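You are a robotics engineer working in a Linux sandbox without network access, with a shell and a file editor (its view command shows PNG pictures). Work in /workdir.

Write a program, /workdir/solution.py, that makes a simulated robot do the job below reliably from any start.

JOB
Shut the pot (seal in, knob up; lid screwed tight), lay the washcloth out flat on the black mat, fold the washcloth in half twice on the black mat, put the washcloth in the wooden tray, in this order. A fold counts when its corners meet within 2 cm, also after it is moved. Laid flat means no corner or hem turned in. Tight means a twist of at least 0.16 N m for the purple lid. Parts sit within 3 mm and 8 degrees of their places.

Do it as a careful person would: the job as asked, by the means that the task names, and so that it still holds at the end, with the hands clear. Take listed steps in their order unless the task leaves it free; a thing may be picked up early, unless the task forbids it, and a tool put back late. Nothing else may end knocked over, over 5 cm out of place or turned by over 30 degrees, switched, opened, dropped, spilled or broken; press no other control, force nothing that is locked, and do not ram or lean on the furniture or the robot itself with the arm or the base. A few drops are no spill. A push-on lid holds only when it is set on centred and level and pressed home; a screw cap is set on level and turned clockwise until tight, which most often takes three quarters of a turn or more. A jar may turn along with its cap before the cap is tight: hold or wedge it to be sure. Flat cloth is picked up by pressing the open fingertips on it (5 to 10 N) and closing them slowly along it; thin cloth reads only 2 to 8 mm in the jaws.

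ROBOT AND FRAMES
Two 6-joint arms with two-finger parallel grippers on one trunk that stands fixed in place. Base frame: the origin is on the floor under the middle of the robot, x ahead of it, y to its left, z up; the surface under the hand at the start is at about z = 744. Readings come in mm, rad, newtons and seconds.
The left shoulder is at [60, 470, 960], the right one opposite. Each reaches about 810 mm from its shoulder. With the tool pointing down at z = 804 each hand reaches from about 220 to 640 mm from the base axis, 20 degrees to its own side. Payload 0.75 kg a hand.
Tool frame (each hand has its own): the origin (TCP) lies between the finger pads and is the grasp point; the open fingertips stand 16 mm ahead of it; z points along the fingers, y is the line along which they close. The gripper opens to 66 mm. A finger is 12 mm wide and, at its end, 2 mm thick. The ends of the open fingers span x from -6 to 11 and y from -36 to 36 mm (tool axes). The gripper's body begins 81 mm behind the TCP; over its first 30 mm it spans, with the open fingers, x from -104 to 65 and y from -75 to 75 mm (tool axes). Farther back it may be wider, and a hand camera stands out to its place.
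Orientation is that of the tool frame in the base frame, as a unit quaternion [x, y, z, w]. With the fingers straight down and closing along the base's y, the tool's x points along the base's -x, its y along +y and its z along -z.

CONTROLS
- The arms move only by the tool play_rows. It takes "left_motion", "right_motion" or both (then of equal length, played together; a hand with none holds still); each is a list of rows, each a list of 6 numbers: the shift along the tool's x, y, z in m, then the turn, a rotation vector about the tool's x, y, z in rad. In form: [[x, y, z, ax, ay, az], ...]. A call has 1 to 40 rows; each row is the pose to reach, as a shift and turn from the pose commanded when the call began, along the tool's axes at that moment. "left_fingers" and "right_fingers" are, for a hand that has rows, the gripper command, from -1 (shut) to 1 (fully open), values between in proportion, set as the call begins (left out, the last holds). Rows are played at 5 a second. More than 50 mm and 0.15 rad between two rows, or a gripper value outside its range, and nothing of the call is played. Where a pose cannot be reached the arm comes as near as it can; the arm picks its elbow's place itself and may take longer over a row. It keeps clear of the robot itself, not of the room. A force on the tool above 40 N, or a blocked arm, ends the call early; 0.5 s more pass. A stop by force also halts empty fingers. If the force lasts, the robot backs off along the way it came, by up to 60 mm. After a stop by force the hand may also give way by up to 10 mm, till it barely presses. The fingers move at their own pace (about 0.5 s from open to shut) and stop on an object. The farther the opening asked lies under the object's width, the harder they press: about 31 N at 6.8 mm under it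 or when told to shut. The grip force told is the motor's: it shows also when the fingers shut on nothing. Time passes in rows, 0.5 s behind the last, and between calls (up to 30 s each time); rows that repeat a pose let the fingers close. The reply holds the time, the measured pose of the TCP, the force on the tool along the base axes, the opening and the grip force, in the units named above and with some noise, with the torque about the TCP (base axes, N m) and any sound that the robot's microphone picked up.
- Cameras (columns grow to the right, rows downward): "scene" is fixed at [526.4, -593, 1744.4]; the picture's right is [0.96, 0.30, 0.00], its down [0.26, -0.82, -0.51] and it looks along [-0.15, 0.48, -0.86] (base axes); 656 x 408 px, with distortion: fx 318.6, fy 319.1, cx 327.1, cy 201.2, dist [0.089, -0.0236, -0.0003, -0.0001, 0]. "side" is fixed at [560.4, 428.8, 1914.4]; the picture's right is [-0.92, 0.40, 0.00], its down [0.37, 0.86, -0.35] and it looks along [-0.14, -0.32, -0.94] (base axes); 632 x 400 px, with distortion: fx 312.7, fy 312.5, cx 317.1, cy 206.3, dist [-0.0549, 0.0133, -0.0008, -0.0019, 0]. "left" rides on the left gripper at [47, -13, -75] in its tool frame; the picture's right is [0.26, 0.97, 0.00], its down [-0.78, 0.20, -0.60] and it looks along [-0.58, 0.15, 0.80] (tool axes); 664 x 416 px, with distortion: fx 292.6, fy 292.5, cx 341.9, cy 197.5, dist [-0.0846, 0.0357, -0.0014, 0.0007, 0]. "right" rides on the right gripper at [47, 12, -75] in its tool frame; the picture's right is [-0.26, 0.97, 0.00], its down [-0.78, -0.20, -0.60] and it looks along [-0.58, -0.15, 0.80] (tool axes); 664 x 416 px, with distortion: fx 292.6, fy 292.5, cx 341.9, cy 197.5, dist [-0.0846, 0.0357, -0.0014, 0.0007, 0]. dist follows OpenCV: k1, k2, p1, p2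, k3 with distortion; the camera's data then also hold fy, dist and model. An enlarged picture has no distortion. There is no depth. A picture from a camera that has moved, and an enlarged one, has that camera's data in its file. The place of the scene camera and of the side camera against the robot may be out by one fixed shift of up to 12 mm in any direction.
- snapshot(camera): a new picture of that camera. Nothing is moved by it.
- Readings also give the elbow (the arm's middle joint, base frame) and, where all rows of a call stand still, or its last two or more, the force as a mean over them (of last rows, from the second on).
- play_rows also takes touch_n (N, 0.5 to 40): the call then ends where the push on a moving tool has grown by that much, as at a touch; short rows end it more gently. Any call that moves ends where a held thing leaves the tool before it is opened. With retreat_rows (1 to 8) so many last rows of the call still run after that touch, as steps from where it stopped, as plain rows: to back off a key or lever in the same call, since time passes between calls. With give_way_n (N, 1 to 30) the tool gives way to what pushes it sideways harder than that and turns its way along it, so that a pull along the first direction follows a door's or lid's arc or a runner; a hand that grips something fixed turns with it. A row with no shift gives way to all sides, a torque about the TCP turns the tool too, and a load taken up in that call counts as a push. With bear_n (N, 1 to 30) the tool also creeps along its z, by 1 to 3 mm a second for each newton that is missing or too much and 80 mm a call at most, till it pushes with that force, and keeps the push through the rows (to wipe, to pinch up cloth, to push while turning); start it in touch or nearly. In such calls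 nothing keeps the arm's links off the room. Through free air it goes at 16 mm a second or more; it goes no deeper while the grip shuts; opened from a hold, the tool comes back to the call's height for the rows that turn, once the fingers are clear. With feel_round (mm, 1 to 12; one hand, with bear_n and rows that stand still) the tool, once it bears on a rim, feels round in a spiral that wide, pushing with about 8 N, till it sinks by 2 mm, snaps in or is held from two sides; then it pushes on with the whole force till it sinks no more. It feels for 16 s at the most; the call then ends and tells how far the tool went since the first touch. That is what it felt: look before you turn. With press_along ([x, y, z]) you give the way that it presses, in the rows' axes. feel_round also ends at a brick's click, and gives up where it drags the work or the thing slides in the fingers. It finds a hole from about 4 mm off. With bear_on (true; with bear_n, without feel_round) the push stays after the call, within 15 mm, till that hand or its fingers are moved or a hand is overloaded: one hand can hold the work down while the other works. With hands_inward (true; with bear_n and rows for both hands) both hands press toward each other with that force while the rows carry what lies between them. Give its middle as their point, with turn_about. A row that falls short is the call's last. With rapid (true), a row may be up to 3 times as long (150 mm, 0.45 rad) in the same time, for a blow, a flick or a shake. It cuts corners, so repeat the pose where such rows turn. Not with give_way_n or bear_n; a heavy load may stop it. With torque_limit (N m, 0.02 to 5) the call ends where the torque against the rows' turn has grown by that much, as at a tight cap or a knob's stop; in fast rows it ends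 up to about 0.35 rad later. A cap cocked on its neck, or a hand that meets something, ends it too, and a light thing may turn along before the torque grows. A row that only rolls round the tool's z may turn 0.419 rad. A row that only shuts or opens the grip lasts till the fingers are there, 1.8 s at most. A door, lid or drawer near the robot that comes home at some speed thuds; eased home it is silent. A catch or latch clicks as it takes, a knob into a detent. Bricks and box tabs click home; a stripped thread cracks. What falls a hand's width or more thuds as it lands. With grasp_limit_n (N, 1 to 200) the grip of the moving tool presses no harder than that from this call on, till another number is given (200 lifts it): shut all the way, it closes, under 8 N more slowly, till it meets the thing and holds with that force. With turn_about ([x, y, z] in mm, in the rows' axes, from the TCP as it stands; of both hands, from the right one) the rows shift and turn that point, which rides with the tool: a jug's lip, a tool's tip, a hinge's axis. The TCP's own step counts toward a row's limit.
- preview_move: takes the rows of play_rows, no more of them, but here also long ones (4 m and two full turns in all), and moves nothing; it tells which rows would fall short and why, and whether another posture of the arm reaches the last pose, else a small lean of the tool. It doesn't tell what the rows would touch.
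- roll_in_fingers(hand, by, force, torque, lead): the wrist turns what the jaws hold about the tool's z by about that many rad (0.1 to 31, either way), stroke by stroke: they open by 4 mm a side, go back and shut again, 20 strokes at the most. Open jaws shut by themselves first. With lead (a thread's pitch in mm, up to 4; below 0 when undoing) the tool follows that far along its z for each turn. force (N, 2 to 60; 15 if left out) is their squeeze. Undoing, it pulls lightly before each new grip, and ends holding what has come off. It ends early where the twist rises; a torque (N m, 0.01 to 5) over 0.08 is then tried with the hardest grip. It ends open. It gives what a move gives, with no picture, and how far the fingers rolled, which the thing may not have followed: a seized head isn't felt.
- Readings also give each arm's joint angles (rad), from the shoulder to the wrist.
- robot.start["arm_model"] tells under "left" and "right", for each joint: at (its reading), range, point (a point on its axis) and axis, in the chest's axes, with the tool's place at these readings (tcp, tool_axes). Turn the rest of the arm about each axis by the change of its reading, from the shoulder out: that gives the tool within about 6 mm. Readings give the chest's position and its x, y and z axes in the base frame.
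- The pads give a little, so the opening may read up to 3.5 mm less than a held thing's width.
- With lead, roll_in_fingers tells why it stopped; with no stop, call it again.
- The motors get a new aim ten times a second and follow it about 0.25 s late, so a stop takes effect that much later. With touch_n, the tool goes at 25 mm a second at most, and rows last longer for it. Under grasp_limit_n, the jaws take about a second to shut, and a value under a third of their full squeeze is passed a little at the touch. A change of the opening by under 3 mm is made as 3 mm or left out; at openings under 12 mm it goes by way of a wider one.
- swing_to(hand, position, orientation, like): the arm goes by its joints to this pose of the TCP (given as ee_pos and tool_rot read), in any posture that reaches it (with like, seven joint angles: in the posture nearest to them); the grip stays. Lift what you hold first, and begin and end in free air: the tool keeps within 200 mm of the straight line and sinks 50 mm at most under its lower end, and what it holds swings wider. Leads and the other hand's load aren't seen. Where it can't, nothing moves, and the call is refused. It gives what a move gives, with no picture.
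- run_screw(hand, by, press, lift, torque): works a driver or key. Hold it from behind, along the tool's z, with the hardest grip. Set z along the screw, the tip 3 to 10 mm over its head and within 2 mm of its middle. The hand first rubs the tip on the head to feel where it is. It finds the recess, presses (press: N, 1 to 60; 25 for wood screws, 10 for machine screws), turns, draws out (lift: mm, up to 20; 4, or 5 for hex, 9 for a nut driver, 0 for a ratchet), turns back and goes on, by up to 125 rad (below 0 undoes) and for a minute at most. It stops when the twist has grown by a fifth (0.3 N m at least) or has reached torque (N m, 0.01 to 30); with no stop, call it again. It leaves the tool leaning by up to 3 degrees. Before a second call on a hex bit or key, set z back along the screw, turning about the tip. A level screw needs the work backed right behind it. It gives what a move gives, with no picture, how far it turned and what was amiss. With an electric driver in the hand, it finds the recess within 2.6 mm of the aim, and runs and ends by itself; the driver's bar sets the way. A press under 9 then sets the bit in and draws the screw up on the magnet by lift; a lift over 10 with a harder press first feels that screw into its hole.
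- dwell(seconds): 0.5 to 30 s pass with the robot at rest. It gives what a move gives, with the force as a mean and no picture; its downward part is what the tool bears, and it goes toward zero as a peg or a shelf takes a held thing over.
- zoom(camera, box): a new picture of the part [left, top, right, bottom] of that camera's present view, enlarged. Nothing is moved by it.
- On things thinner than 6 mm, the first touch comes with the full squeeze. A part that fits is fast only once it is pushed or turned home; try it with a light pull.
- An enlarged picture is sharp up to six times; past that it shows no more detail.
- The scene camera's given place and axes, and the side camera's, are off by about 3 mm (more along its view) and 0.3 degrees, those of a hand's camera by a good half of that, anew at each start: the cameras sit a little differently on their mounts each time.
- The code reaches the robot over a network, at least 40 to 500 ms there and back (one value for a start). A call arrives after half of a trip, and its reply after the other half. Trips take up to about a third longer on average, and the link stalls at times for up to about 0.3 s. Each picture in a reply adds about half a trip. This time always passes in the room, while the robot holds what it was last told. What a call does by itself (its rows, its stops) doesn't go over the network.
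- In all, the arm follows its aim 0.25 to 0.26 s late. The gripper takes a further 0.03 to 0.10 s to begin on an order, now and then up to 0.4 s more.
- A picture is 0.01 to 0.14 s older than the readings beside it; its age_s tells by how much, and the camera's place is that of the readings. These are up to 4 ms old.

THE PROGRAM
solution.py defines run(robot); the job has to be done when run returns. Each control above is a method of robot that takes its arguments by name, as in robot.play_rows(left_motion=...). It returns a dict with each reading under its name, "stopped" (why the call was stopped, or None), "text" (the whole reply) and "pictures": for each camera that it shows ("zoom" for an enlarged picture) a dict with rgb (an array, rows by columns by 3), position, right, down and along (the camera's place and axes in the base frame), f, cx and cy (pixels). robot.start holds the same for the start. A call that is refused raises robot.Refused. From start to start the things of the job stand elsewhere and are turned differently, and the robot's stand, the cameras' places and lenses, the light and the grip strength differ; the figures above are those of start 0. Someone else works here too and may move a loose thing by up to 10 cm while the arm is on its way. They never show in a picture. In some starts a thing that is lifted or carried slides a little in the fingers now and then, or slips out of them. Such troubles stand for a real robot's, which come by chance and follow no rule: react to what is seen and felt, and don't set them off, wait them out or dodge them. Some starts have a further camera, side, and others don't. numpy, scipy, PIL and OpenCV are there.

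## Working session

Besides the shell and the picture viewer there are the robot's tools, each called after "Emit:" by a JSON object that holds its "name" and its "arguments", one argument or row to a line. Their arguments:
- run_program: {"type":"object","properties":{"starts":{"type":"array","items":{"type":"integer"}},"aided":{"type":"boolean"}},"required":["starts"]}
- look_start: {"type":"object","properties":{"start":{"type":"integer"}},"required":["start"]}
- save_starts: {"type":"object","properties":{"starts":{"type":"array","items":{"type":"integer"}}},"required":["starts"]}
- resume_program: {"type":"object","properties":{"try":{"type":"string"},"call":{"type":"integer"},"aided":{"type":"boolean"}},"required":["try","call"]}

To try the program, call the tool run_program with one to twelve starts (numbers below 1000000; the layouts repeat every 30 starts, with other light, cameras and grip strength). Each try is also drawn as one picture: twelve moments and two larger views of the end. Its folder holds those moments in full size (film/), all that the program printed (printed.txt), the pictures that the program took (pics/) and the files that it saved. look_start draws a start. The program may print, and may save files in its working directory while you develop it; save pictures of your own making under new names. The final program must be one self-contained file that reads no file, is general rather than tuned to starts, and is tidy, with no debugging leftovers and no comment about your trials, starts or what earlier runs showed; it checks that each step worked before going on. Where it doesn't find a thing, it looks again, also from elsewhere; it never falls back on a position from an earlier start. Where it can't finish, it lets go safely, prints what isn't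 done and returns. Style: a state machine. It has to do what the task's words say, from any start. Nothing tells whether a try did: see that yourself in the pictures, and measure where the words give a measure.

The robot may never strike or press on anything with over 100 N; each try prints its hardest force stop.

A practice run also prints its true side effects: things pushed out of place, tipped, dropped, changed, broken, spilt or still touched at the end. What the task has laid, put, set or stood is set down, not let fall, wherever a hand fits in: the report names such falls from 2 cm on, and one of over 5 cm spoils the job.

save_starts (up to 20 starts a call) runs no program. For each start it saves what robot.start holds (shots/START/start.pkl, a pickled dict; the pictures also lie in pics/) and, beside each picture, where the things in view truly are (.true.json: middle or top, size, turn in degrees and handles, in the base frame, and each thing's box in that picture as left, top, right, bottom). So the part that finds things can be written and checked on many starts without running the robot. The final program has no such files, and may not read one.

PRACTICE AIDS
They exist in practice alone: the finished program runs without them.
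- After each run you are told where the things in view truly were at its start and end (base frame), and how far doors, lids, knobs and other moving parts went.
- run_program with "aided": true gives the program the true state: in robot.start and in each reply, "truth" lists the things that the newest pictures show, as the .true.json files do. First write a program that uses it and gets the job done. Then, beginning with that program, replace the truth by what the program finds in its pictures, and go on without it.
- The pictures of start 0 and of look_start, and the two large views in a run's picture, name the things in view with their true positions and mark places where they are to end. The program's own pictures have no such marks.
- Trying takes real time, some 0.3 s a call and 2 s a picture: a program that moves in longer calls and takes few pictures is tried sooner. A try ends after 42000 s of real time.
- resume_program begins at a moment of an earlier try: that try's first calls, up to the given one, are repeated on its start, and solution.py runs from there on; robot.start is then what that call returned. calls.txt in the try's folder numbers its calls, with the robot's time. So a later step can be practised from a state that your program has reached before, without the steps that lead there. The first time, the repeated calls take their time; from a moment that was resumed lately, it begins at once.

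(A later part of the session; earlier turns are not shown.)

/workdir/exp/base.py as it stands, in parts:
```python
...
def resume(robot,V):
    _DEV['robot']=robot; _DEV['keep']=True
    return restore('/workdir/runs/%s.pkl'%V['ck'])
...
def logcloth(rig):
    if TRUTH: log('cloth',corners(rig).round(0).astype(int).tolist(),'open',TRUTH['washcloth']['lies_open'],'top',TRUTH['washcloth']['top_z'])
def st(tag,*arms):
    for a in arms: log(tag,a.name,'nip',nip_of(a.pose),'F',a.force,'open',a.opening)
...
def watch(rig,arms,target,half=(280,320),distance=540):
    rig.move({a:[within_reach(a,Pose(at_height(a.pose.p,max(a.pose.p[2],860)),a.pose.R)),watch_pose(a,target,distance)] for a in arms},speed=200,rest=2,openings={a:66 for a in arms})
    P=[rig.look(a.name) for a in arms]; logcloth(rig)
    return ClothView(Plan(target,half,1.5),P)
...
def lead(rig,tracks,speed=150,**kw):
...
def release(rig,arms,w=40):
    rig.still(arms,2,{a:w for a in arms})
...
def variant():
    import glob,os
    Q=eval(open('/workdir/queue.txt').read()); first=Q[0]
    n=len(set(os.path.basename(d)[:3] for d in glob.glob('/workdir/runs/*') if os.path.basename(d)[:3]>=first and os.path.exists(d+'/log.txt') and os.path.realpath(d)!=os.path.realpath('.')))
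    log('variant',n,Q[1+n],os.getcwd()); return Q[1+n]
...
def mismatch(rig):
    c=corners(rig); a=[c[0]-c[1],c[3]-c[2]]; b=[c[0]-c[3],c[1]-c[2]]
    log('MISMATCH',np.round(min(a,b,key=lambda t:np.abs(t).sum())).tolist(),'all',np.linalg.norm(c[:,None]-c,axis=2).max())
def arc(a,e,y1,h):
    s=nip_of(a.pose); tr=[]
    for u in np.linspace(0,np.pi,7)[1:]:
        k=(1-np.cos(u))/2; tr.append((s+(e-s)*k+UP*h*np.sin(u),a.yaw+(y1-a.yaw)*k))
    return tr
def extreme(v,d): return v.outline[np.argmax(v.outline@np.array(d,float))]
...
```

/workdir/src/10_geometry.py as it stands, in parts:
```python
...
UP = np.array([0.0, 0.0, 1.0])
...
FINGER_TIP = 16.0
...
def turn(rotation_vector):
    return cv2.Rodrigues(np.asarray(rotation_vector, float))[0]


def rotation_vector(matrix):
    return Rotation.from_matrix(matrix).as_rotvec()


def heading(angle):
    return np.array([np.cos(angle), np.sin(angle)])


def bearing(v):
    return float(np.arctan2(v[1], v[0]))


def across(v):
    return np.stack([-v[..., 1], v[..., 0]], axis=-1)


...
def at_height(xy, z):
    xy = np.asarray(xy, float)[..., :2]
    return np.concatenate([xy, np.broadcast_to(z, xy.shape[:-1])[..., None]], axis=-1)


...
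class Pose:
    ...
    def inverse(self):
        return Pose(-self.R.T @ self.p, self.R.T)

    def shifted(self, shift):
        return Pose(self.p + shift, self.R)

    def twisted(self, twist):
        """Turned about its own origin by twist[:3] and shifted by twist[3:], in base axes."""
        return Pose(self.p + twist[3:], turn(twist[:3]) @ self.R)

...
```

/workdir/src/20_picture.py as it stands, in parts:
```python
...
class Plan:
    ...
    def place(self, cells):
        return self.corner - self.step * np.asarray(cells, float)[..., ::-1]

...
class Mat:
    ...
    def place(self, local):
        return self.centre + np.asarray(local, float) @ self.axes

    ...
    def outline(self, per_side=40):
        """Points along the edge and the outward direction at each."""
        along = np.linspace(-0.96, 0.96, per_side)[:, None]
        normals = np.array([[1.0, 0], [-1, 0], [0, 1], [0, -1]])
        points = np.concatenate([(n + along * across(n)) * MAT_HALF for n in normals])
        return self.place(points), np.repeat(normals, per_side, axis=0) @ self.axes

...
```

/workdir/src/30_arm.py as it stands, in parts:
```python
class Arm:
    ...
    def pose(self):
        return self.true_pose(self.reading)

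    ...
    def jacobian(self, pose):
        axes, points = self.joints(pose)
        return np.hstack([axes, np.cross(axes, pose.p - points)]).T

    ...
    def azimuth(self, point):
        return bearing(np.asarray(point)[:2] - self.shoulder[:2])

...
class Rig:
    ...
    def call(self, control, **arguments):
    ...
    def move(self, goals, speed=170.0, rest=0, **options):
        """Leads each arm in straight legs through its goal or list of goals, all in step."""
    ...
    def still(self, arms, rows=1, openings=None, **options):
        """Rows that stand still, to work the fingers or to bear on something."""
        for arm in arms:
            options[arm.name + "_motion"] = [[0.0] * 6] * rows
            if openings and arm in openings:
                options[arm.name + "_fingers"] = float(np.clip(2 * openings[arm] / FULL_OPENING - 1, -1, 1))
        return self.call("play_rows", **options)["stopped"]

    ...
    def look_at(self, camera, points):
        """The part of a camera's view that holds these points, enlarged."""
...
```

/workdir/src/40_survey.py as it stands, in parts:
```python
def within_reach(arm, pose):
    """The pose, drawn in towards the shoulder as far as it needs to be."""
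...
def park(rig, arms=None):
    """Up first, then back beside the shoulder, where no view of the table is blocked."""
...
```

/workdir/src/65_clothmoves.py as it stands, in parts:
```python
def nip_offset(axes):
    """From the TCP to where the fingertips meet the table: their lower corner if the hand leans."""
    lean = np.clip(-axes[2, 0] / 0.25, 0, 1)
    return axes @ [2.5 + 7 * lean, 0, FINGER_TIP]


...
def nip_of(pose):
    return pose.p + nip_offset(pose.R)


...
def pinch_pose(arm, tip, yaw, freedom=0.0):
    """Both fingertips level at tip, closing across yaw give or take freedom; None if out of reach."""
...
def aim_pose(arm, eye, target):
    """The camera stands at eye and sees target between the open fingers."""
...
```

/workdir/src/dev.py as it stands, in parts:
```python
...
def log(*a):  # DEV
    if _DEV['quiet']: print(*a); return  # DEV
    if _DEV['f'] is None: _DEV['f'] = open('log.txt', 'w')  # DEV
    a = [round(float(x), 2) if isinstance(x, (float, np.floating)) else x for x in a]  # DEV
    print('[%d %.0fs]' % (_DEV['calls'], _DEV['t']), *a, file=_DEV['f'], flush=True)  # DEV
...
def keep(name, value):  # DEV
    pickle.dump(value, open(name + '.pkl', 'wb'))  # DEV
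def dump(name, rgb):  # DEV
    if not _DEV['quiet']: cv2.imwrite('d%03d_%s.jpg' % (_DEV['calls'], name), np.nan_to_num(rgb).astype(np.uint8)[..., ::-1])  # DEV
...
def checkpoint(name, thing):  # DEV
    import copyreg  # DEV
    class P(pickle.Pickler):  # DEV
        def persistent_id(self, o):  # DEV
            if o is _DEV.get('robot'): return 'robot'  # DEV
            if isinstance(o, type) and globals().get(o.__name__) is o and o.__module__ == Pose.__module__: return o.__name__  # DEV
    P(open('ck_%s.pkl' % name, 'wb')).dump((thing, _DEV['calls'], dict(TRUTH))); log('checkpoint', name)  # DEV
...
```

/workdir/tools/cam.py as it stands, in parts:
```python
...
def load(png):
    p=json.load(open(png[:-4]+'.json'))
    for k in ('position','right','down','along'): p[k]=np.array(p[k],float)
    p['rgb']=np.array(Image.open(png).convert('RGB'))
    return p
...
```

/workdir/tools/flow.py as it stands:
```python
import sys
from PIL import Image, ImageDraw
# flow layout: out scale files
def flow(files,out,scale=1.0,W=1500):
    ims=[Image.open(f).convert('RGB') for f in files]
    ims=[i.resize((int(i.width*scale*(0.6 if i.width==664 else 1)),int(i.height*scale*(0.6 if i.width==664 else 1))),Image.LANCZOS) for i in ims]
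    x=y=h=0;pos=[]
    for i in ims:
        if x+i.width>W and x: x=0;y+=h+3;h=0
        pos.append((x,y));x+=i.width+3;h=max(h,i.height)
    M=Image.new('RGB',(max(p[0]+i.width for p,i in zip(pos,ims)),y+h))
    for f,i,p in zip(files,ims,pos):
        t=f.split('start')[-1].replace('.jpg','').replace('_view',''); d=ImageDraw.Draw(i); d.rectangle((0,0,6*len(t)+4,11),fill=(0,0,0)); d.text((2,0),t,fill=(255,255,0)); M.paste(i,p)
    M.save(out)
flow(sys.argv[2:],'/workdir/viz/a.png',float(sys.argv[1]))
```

View /workdir/viz/a.png

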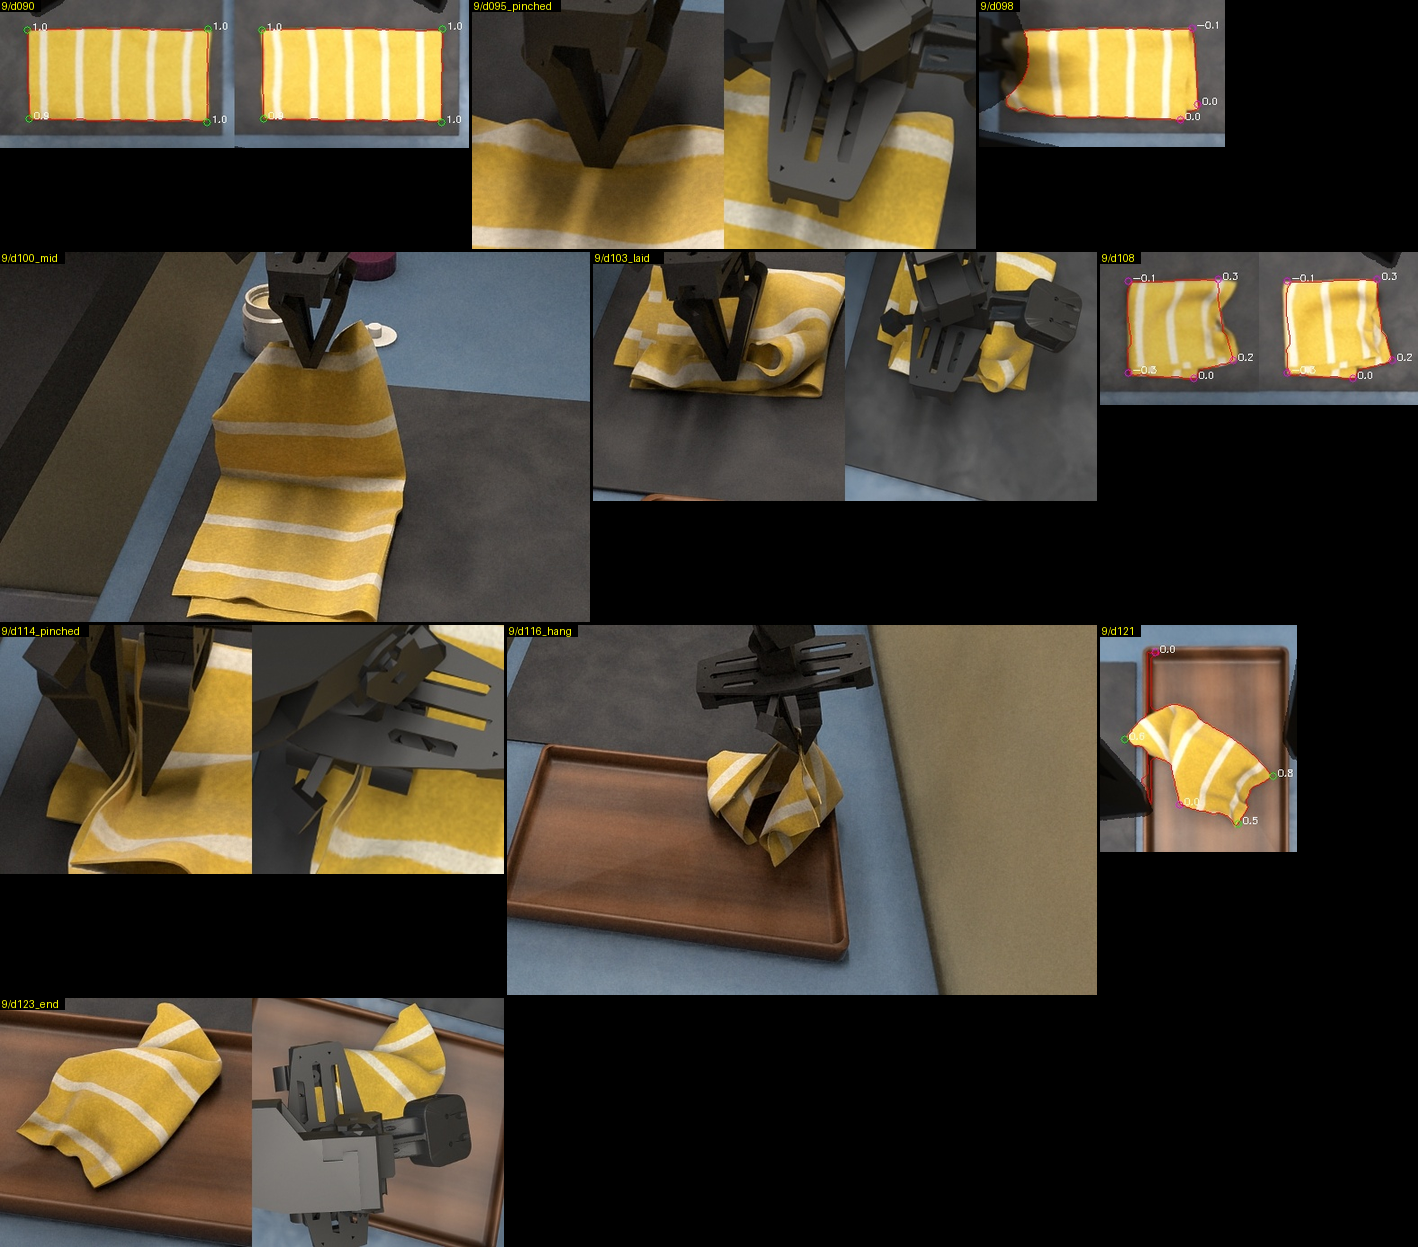

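```bash
cd /workdir
cat >> exp/base.py <<'EOF'
def own(rig,a,half=32):
    t=a.pose.tip; box=np.array([t+a.pose.R@[x*half*.6,y*half,0] for x in(-1,1) for y in(-1,1)])
    return cv2.resize(rig.look_at(a.name,box).rgb,(332,208))
def side(rig,b,t,half=35):
    box=np.array([t+[x*half,y*half,z] for x in(-1,1) for y in(-1,1) for z in(-5,20)])
    return cv2.resize(rig.look_at(b,box).rgb,(332,208))
def scoop2(rig,a,edge,inward,deep=16,out=8,roll=0.1,force=7,slide=1.0,freedom=0.0,z=746,film=None,cam='scene',R=None):
    w=deep+out; C=edge+(deep-w/2)*inward
    P=pinch_pose(a,at_height(C,z),bearing(inward)+np.pi/2,freedom); c=across(heading(P.yaw)); c=c*np.sign(c@inward); a.yaw=P.yaw
    axes=turn(roll*at_height(-across(c),0.))@P.R
    G=Pose(at_height(C,z)-nip_offset(P.R)+FINGER_TIP*(P.R[:,2]-axes[:,2]),axes); nip=lambda: a.pose.tip+nip_offset(P.R)-FINGER_TIP*P.R[:,2]
    def rec(tag):
        n=nip(); log('  ',tag,'open',a.opening,'in %.1f side %.1f z %.1f'%((n[:2]-edge)@c,(n[:2]-edge)@across(c),n[2]-744),'roll %.3f'%(a.pose.R[2,1]*np.sign(a.pose.R[:2,1]@c)),'F',a.force)
        if film is not None: film.append(np.vstack([own(rig,a),side(rig,cam,at_height(edge,744))])); logcloth(rig)
    rig.move({a:[within_reach(a,G.shifted([0,0,70])),G.shifted([0,0,25]),G.shifted([0,0,9])]},openings={a:w},rest=1)
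    log('scoop',a.name,edge,'yaw',np.degrees(P.yaw),'tilt',np.degrees(np.arccos(-P.R[2,2])))
    d=(a.pose.R.T@-UP).tolist()
    rig.still([a],5,bear_n=force,press_along=d); rec('landed')
    s=slide*w/2
    if s:
        goal=nip()[:2]+s*c
        row=np.r_[a.reading.R.T@at_height((s+1.5)*c,0.)/1000,0,0,0]
        rig.call('play_rows',**{a.name+'_motion':[(row*k).tolist() for k in(.33,.67,1,1)]},bear_n=force,press_along=d); rec('slid')
    rig.still([a],3,{a:0},bear_n=force,press_along=d,grasp_limit_n=30); rec('shut')
    return (nip()[:2]-edge)@c
def mid_edge(v,p,d):
    """outline point on the line through p along d, farthest along d"""
    k=np.abs((v.outline-p)@across(d))<3; q=v.outline[k]; return p+d*((q-p)@d).max()
EOF
cat > exp/g1.py <<'EOF'
def main(robot):
    V=variant(); rig,mat=resume(robot,V); L,R=rig.arms
    v=watch(rig,[L,R],mat.place([-110,-40])); u=V['u']; Y=np.array([0,1.])
    p=mid_edge(v,extreme(v,[-1,1])*(1-u)+extreme(v,[1,1])*u,Y)
    rig.move({R:aim_pose(R,np.array([p[0]-130,p[1]-230,880]),at_height(p,744))},rest=1)
    film=[]; got=scoop2(rig,L,p,-Y,film=film,cam='right',**V['kw'])
    s=nip_of(L.pose); lead(rig,{L:[(s+[0,8,25],L.yaw)]},speed=80,rest=2)
    film.append(np.vstack([own(rig,L),side(rig,'right',at_height(p,760))])); dump('scoop',np.hstack(film)); logcloth(rig)
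    if V.get('pull'): lead(rig,{L:[(s+[0,V['pull'],25],L.yaw)]},speed=100,rest=1)
    v=watch(rig,[R],mat.place([-110,-70]))
    q=mid_edge(v,extreme(v,[-1,-1])*(1-u)+extreme(v,[1,-1])*u,-Y)
    e=at_height(q+[0,got+V['end']],744+V['z'])
    tr=arc(L,e,0,V['h'])
    lead(rig,{L:tr[:4]},speed=120); film=[side(rig,'scene',e+[0,60,30],80),side(rig,'right',e+[0,60,30],80)]
    lead(rig,{L:tr[4:]},speed=100,rest=2); st('end',L); log('e',e)
    film+=[side(rig,'scene',e+[0,40,0],80),side(rig,'right',e+[0,40,0],80)]; logcloth(rig)
    release(rig,[L],26); rig.move({L:L.pose.shifted([0,-10,50])},speed=80)
    film+=[side(rig,'scene',e+[0,40,0],80)]; dump('fold',np.hstack(film))
    v=watch(rig,[L,R],mat.place([-110,-20])); mismatch(rig)
    checkpoint('fold2',(rig,mat))
EOF
cat > queue.txt <<'EOF'
['018',
 dict(ck='014_start9/ck_fold1',u=0.45,end=3,z=18,h=100,pull=0,kw=dict(deep=16,out=8,roll=0.1,force=7)),
 dict(ck='014_start9/ck_fold1',u=0.45,end=3,z=28,h=100,pull=70,kw=dict(deep=22,out=8,roll=0.05,force=9)),
]
EOF
./mk exp/base.py exp/g1.py
```

```text
(no output)
```

Emit:
{"name": "resume_program", "arguments": {
  "try": "014_start9",
  "call": 87,
  "aided": true
}}

```text
start 9: the program ran to its end; ended at 225 s after 31 calls; force stops 0; side effects: none; picture: runs/018_start9/film.png
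truly, at the start (base frame, mm): body butter pot middle [306.0, 319.0, 766.0], turned -93.0 degrees; white seal middle [394.0, 351.0, 746.0], turned 6.0 degrees; purple lid middle [368.0, 487.0, 750.0], turned 169.0 degrees; washcloth middle [550.0, 413.0, 762.0], its own corners [[563.0, 410.0, 741.0], [593.0, 322.0, 746.0], [496.0, 465.0, 741.0], [568.0, 547.0, 744.0]], 24% lying open; black mat top [490.0, 50.0, 744.0], turned -90.0 degrees; cloth tray top [534.0, -301.0, 746.0], turned -90.0 degrees
truly, at the end (base frame, mm): body butter pot middle [306.0, 319.0, 766.0], turned -93.0 degrees; white seal middle [394.0, 351.0, 746.0], turned 6.0 degrees; purple lid middle [368.0, 487.0, 750.0], turned 169.0 degrees; washcloth middle [366.0, -42.0, 750.0], its own corners [[300.0, -129.0, 745.0], [306.0, -135.0, 745.0], [265.0, 41.0, 745.0], [367.0, -79.0, 760.0]], 32% lying open; black mat top [490.0, 50.0, 744.0], turned -90.0 degrees; cloth tray top [534.0, -301.0, 746.0], turned -90.0 degrees
```

Emit:
{"name": "resume_program", "arguments": {
  "try": "014_start9",
  "call": 87,
  "aided": true
}}

```text
start 9: the program ran to its end; ended at 232 s after 32 calls; force stops 0; side effects: none; picture: runs/019_start9/film.png
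truly, at the start (base frame, mm): body butter pot middle [306.0, 319.0, 766.0], turned -93.0 degrees; white seal middle [394.0, 351.0, 746.0], turned 6.0 degrees; purple lid middle [368.0, 487.0, 750.0], turned 169.0 degrees; washcloth middle [550.0, 413.0, 762.0], its own corners [[563.0, 410.0, 741.0], [593.0, 322.0, 746.0], [496.0, 465.0, 741.0], [568.0, 547.0, 744.0]], 24% lying open; black mat top [490.0, 50.0, 744.0], turned -90.0 degrees; cloth tray top [534.0, -301.0, 746.0], turned -90.0 degrees
truly, at the end (base frame, mm): body butter pot middle [306.0, 319.0, 766.0], turned -93.0 degrees; white seal middle [394.0, 351.0, 746.0], turned 6.0 degrees; purple lid middle [368.0, 487.0, 750.0], turned 169.0 degrees; washcloth middle [378.0, -13.0, 750.0], its own corners [[298.0, -51.0, 745.0], [310.0, -71.0, 745.0], [311.0, -88.0, 750.0], [316.0, -109.0, 745.0]], 29% lying open; black mat top [490.0, 50.0, 744.0], turned -90.0 degrees; cloth tray top [534.0, -301.0, 746.0], turned -90.0 degrees
```

```bash
cd /workdir && for r in 018 019; do cut -c1-200 runs/${r}_start9/log.txt | grep -v "view area"; done; python3 tools/flow.py 0.9 runs/01[89]_start9/d*{scoop,fold}.jpg $(ls runs/018_start9/d*view.jpg | tail -1) $(ls runs/019_start9/d*view.jpg | tail -1)
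```

```text
[0 0s] variant 0 {'ck': '014_start9/ck_fold1', 'u': 0.45, 'end': 3, 'z': 18, 'h': 100, 'pull': 0, 'kw': {'deep': 16, 'out': 8, 'roll': 0.1, 'force': 7}} /workdir/runs/018_start9
[90 186s] cloth [[309, -138, 747], [309, -140, 745], [310, 153, 749], [310, 149, 753]] open 0.5 top 755.0
[92 194s] scoop left [376.4 156.9] yaw 0.0 tilt 0.0
[93 196s]    landed open 24.4 in 4.7 side 2.0 z 2.1 roll 0.106 F [ 0.6 -0.   2.8]
[95 196s] cloth [[309, -138, 747], [309, -140, 745], [310, 153, 749], [310, 149, 753]] open 0.5 top 755.0
[96 198s]    slid open 24.8 in 8.3 side 3.3 z 2.0 roll 0.093 F [-6.3  9.  10.4]
[98 198s] cloth [[309, -138, 747], [309, -140, 745], [310, 153, 749], [311, 149, 753]] open 0.5 top 755.0
[99 201s]    shut open 1.8 in 17.1 side 8.5 z 7.4 roll 0.118 F [1.9 0.3 8.5]
[101 201s] cloth [[309, -138, 747], [309, -140, 745], [310, 153, 749], [321, 152, 754]] open 0.5 top 759.0
[104 204s] cloth [[306, -135, 745], [309, -139, 745], [310, 153, 749], [318, 156, 752]] open 0.49 top 778.0
[106 208s] cloth [[306, -135, 745], [309, -139, 745], [310, 153, 748], [318, 156, 752]] open 0.49 top 779.0
[110 216s] end left nip [ 366.5 -118.5  755.2] F [ 0.2 -0.5  1.9] open 1.7
[110 216s] e [ 369.6 -121.6  762. ]
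[112 216s] cloth [[303, -133, 745], [309, -139, 745], [268, 37, 745], [368, -83, 755]] open 0.32 top 776.0
[118 224s] cloth [[303, -133, 745], [309, -139, 745], [268, 37, 745], [370, -83, 760]] open 0.32 top 776.0
[118 224s] MISMATCH [[-6.0, 6.0, 0.0], [102.0, -120.0, 15.0]] all 180.71
[118 224s] checkpoint fold2
[118 224s] real seconds 128.1
[0 0s] variant 1 {'ck': '014_start9/ck_fold1', 'u': 0.45, 'end': 3, 'z': 28, 'h': 100, 'pull': 70, 'kw': {'deep': 22, 'out': 8, 'roll': 0.05, 'force': 9}} /workdir/runs/019_start9
[90 186s] cloth [[309, -138, 747], [309, -140, 745], [310, 153, 749], [310, 149, 753]] open 0.5 top 755.0
[92 194s] scoop left [376.5 156.9] yaw -0.0 tilt 0.0
[93 196s]    landed open 29.5 in 8.8 side 2.2 z 1.7 roll 0.060 F [-0.3  0.8  5.6]
[95 196s] cloth [[309, -138, 747], [309, -140, 745], [310, 153, 749], [310, 149, 753]] open 0.5 top 755.0
[96 198s]    slid open 29.5 in 18.4 side 5.1 z 1.9 roll 0.056 F [-3.7  5.9  7.5]
[98 198s] cloth [[309, -138, 747], [309, -140, 745], [310, 153, 749], [317, 147, 754]] open 0.5 top 760.0
[99 205s]    shut open 6.6 in 18.0 side 11.0 z 4.3 roll 0.061 F [ 0.9  4.2 10.8]
[101 205s] cloth [[309, -137, 747], [309, -139, 745], [317, 158, 747], [325, 154, 756]] open 0.5 top 762.0
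[104 208s] cloth [[302, -124, 745], [310, -139, 745], [308, 154, 754], [315, 159, 764]] open 0.47 top 783.0
[107 214s] cloth [[302, -56, 745], [314, -76, 745], [318, 219, 760], [327, 227, 773]] open 0.49 top 791.0
[111 223s] end left nip [373.2 -55.7 769.6] F [ 0.  -0.1  1.4] open 2.2
[111 223s] e [371.7 -56.8 772. ]
[113 223s] cloth [[301, -55, 745], [314, -75, 745], [328, -66, 787], [318, -79, 781]] open 0.24 top 804.0
[119 231s] cloth [[301, -55, 745], [313, -75, 745], [314, -92, 750], [319, -113, 745]] open 0.29 top 779.0
[119 231s] MISMATCH [[-12.0, 20.0, 0.0], [5.0, -21.0, -5.0]] all 60.73
[119 231s] checkpoint fold2
[119 231s] real seconds 178.38
```

View /workdir/viz/a.png

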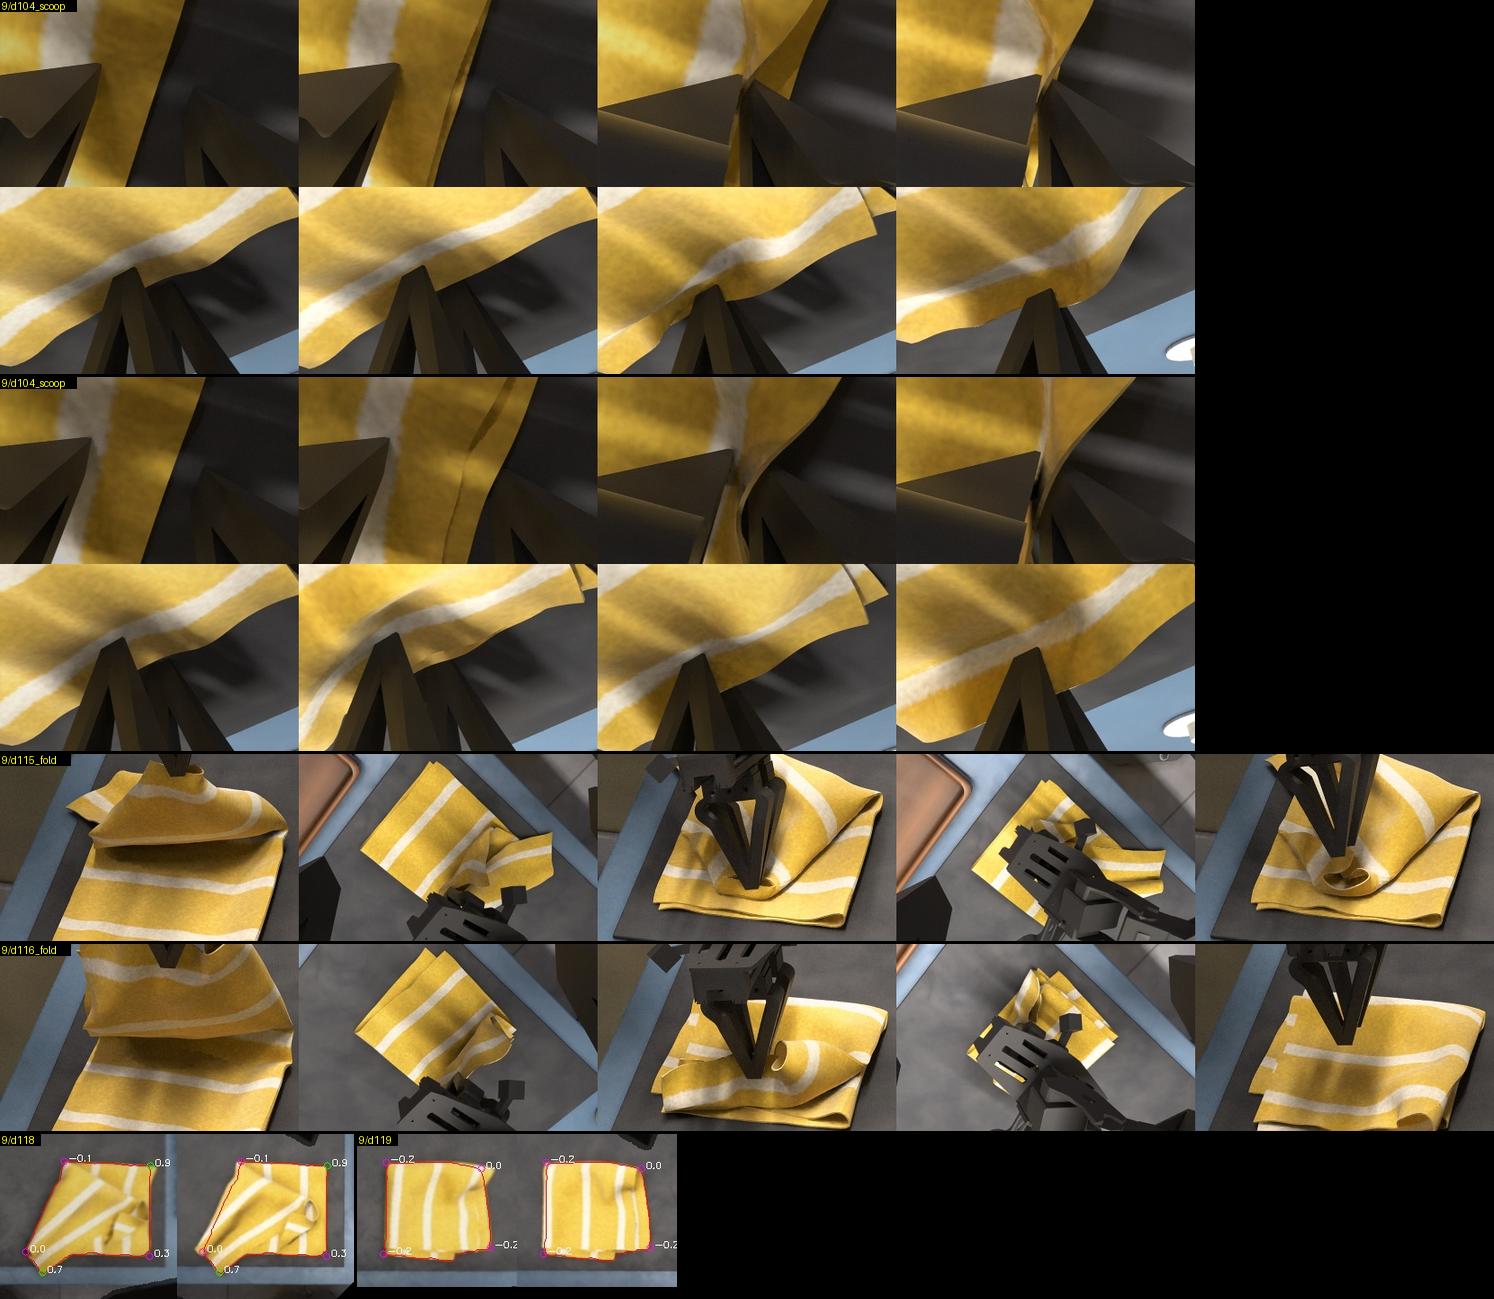

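```bash
cd /workdir
cat > exp/k1.py <<'EOF'
def main(robot):
    V=variant(); rig,mat=resume(robot,V); L,R=rig.arms; D=[]
    for a,xy in ((L,[450,220]),(R,[520,-110])):
        P=pinch_pose(a,at_height(xy,744),a.azimuth(xy))
        rig.move({a:[within_reach(a,P.shifted([0,0,70])),P.shifted([0,0,10]),P.shifted([0,0,-1])]},openings={a:0},rest=2)
        C=a.reading.twisted(a.jacobian(a.reading)@a.lag); C0=C; J=a.jacobian(a.reading); log(a.name,'tip',nip_of(a.pose),a.force)
        def go(T,tag):
            nonlocal C
            r=C.inverse()@T; row=np.r_[r.p/1000,rotation_vector(r.R)]
            rep=rig.call('play_rows',**{a.name+'_motion':[(row*.5).tolist()]+[row.tolist()]*6}); C=T
            D.append(dict(arm=a.name,tag=tag,C=(C.p,C.R),read=(a.reading.p,a.reading.R),F=a.force,M=a.moment,J=a.jacobian(a.reading),q=rep[a.name+'_joint angles'],keys={k:v for k,v in rep.items() if k.startswith(a.name)}))
            log(tag,nip_of(a.pose),a.force,(a.moment*100).round())
        K=np.array([43,265,227,10,37,10.4])*1000
        press=J@((J.T@[0,0,0,0,0,-1.])/K); log('press/N',press[3:]*10)
        for f in (0,5,10,15): go(C0.twisted(press*f),'p%d'%f)
        B=C
        for j,d in enumerate((.025,.012,.018,.06,.03,.08)):
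            for s in (1,-1): go(B.twisted(J[:,j]*d*s),'j%d%+d'%(j,s))
        go(C0.shifted([0,0,30]),'up'); a.lag*=0; park(rig,[a])
    keep('k',D)
EOF
cat > queue.txt <<'EOF'
['020',
 dict(ck='014_start9/ck_fold1'),
]
EOF
./mk exp/base.py exp/k1.py
```

```text
(no output)
```

Emit:
{"name": "resume_program", "arguments": {
  "try": "014_start9",
  "call": 87,
  "aided": true
}}

```text
start 9: the program ran to its end; ended at 274 s after 38 calls; force stops 0; side effects: none; picture: runs/020_start9/film.png
truly, at the start (base frame, mm): body butter pot middle [306.0, 319.0, 766.0], turned -93.0 degrees; white seal middle [394.0, 351.0, 746.0], turned 6.0 degrees; purple lid middle [368.0, 487.0, 750.0], turned 169.0 degrees; washcloth middle [550.0, 413.0, 762.0], its own corners [[563.0, 410.0, 741.0], [593.0, 322.0, 746.0], [496.0, 465.0, 741.0], [568.0, 547.0, 744.0]], 24% lying open; black mat top [490.0, 50.0, 744.0], turned -90.0 degrees; cloth tray top [534.0, -301.0, 746.0], turned -90.0 degrees
truly, at the end (base frame, mm): body butter pot middle [306.0, 319.0, 766.0], turned -93.0 degrees; white seal middle [394.0, 351.0, 746.0], turned 6.0 degrees; purple lid middle [368.0, 487.0, 750.0], turned 169.0 degrees; washcloth middle [377.0, 11.0, 747.0], its own corners [[306.0, -134.0, 747.0], [306.0, -136.0, 745.0], [307.0, 157.0, 749.0], [307.0, 153.0, 753.0]], 50% lying open; black mat top [490.0, 50.0, 744.0], turned -90.0 degrees; cloth tray top [534.0, -301.0, 746.0], turned -90.0 degrees; wooden tray middle [534.0, -301.0, 754.0], turned -90.0 degrees
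```

```bash
cd /workdir && cut -c1-200 runs/020_start9/log.txt; python3 - <<'EOF'
import pickle,numpy as np
from scipy.spatial.transform import Rotation as Ro
np.set_printoptions(precision=2,suppress=True,linewidth=200)
D=pickle.load(open('/workdir/runs/020_start9/k.pkl','rb'))
print(D[0]['keys'])
for arm in('left','right'):
    E=[d for d in D if d['arm']==arm and d['tag']!='up']
    e=np.array([np.linalg.solve(d['J'],np.r_[Ro.from_matrix(d['C'][1]@d['read'][1].T).as_rotvec(),d['C'][0]-d['read'][0]]) for d in E])
    t=np.array([-d['J'].T@np.r_[d['M'],d['F']/1000] for d in E])
    for j in range(6):
        k=np.polyfit(e[1:,j],t[1:,j],1); print(arm,j,k,np.std(np.polyval(k,e[1:,j])-t[1:,j]).round(2),np.ptp(e[1:,j]).round(3))
EOF
```

```text
[0 0s] variant 0 {'ck': '014_start9/ck_fold1'} /workdir/runs/020_start9
[88 189s] left tip [450.8 215.  744.5] [ 0.4 -0.2  2.6]
[88 189s] press/N [ -6.    4.5 -10.4]
[89 191s] p0 [450.9 215.  744.5] [ 0.1 -0.1  5.8] [8. 4. 3.]
[90 193s] p5 [450.9 215.2 744.5] [ 2.2 -1.3 13.7] [16. 20. -1.]
[91 195s] p10 [450.8 215.2 744.4] [ 0.2 -0.5 17.9] [ 9. 18.  4.]
[92 197s] p15 [450.9 215.3 744.4] [-0.2 -0.1 21. ] [-1.  6.  3.]
[93 200s] j0+1 [450.9 215.3 744.4] [-0.2 -4.  20.4] [ 8.  9. -9.]
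[94 202s] j0-1 [450.8 215.2 744.4] [ 2.   2.2 21.8] [ 4.  5. 10.]
[95 204s] j1+1 [450.9 215.3 744.3] [ 1.4 -1.  27.1] [24. 28. -2.]
[96 206s] j1-1 [450.8 215.2 744.5] [ 2.8 -2.3 16.7] [ 9. 14.  1.]
[97 208s] j2+1 [450.8 215.3 744.4] [ 3.9 -3.2 22.8] [ 8. -1. -1.]
[98 210s] j2-1 [451.1 215.1 744.3] [-4.5  2.9 20.4] [ 3. 14.  0.]
[99 212s] j3+1 [451.2 215.2 744.3] [-1.6 -3.6 23.4] [-1. 20. 18.]
[100 215s] j3-1 [451.1 215.4 744.6] [ 4.   1.  21.5] [ 15.  13. -12.]
[101 217s] j4+1 [450.6 216.1 744.7] [ 7.7 -5.5 13.9] [-20. -28.  -2.]
[102 219s] j4-1 [450.7 216.2 744.5] [-6.2  4.1 28.4] [28. 40. -6.]
[103 221s] j5+1 [450.1 215.8 744.7] [-0.2 -0.7 18.8] [-2. -3. 13.]
[104 223s] j5-1 [451.2 216.3 744.8] [ 0.8 -0.2 21.6] [ 24.  25. -17.]
[105 226s] up [444.8 220.3 761.3] [ 2.7 -1.8 -3.4] [ -4. -13.   1.]
[107 233s] right tip [ 518.3 -109.3  745. ] [-10.9  -8.9   9.1]
[107 233s] press/N [ -7.1  -6.  -17. ]
[108 235s] p0 [ 518.7 -109.   745.1] [-10.2  -8.3   9.4] [-19.  24.   1.]
[109 237s] p5 [ 519.3 -108.6  745. ] [-7.4 -5.8 15.5] [-18.  33.  -5.]
[110 239s] p10 [ 519.4 -108.6  744.9] [-9.9 -7.6 21.2] [-9. 16.  2.]
[111 241s] p15 [ 519.4 -108.5  744.8] [-5.5 -4.2 24.8] [-22.  31.  -5.]
[112 244s] j0+1 [ 519.5 -108.3  744.9] [-10.8 -11.7  26.4] [-18.  19.  -2.]
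[113 246s] j0-1 [ 519.6 -108.5  744.8] [-6.4 -1.9 27.1] [-28.  37.   6.]
[114 248s] j1+1 [ 519.6 -108.4  744.8] [-11.3  -9.   30.8] [-17.  25.  -3.]
[115 250s] j1-1 [ 519.5 -108.4  745. ] [ 0.5  0.3 20.4] [-28.  28.   6.]
[116 252s] j2+1 [ 519.4 -108.5  744.8] [ 0.1 -0.  29.3] [-27.  35.   2.]
[117 254s] j2-1 [ 519.7 -108.2  744.8] [-15.5 -12.4  25.8] [-24.  25.   3.]
[118 257s] j3+1 [ 519.5 -108.3  744.5] [-1.9 -5.  27. ] [-42.  37.   8.]
[119 259s] j3-1 [ 519.7 -108.3  744.6] [-7.8 -2.6 26. ] [-26.  43.  -4.]
[120 261s] j4+1 [ 519.3 -108.6  744.8] [ 0.5  0.5 20.3] [  3. -10.   8.]
[121 263s] j4-1 [ 519.7 -108.5  744.4] [-12.2  -9.7  33.5] [-49.  67.   8.]
[122 265s] j5+1 [ 519.9 -108.6  744.8] [-6.1 -5.  25.1] [-32.  32.   9.]
[123 268s] j5-1 [ 519.5 -108.   744.7] [-6.8 -4.5 25.4] [-16.  16.  -5.]
[124 270s] up [ 516.5 -109.3  754.4] [ 6.2  5.2 -3.1] [  1. -11.   1.]
[125 273s] real seconds 358.93
{'left_ee_pos': [449.2, 218.3, 760.6], 'left_tool_rot': [0.276, 0.961, -0.014, -0.003], 'left_force': [0.0, 0.7, 6.3], 'left_mean force': [0.06, -0.14, 5.76], 'left_moment': [0.08, 0.04, 0.03], 'left_opening': 0.0, 'left_gripper_force': 25.7, 'left_joint angles': [0.562, 0.681, 0.0, 1.599, 0.037, 0.86, -0.021], 'left_elbow': [259.0, 345.0, 1156.0], "left joints allow a turn about the tool's z of": [2.967, -2.967]}
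left 0 [70.03 -0.09] 0.14 0.048
left 1 [176.38   2.98] 0.89 0.03
left 2 [161.3    2.64] 0.78 0.026
left 3 [46.87  0.15] 0.18 0.015
left 4 [85.56 -0.27] 0.4 0.044
left 5 [12.39 -0.03] 0.05 0.021
right 0 [73.44  0.06] 0.17 0.046
right 1 [276.79   3.8 ] 1.54 0.026
right 2 [129.71   0.8 ] 1.4 0.038
right 3 [48.01 -0.06] 0.12 0.018
right 4 [71.42 -1.19] 0.89 0.052
right 5 [6.3 0. ] 0.04 0.024
```

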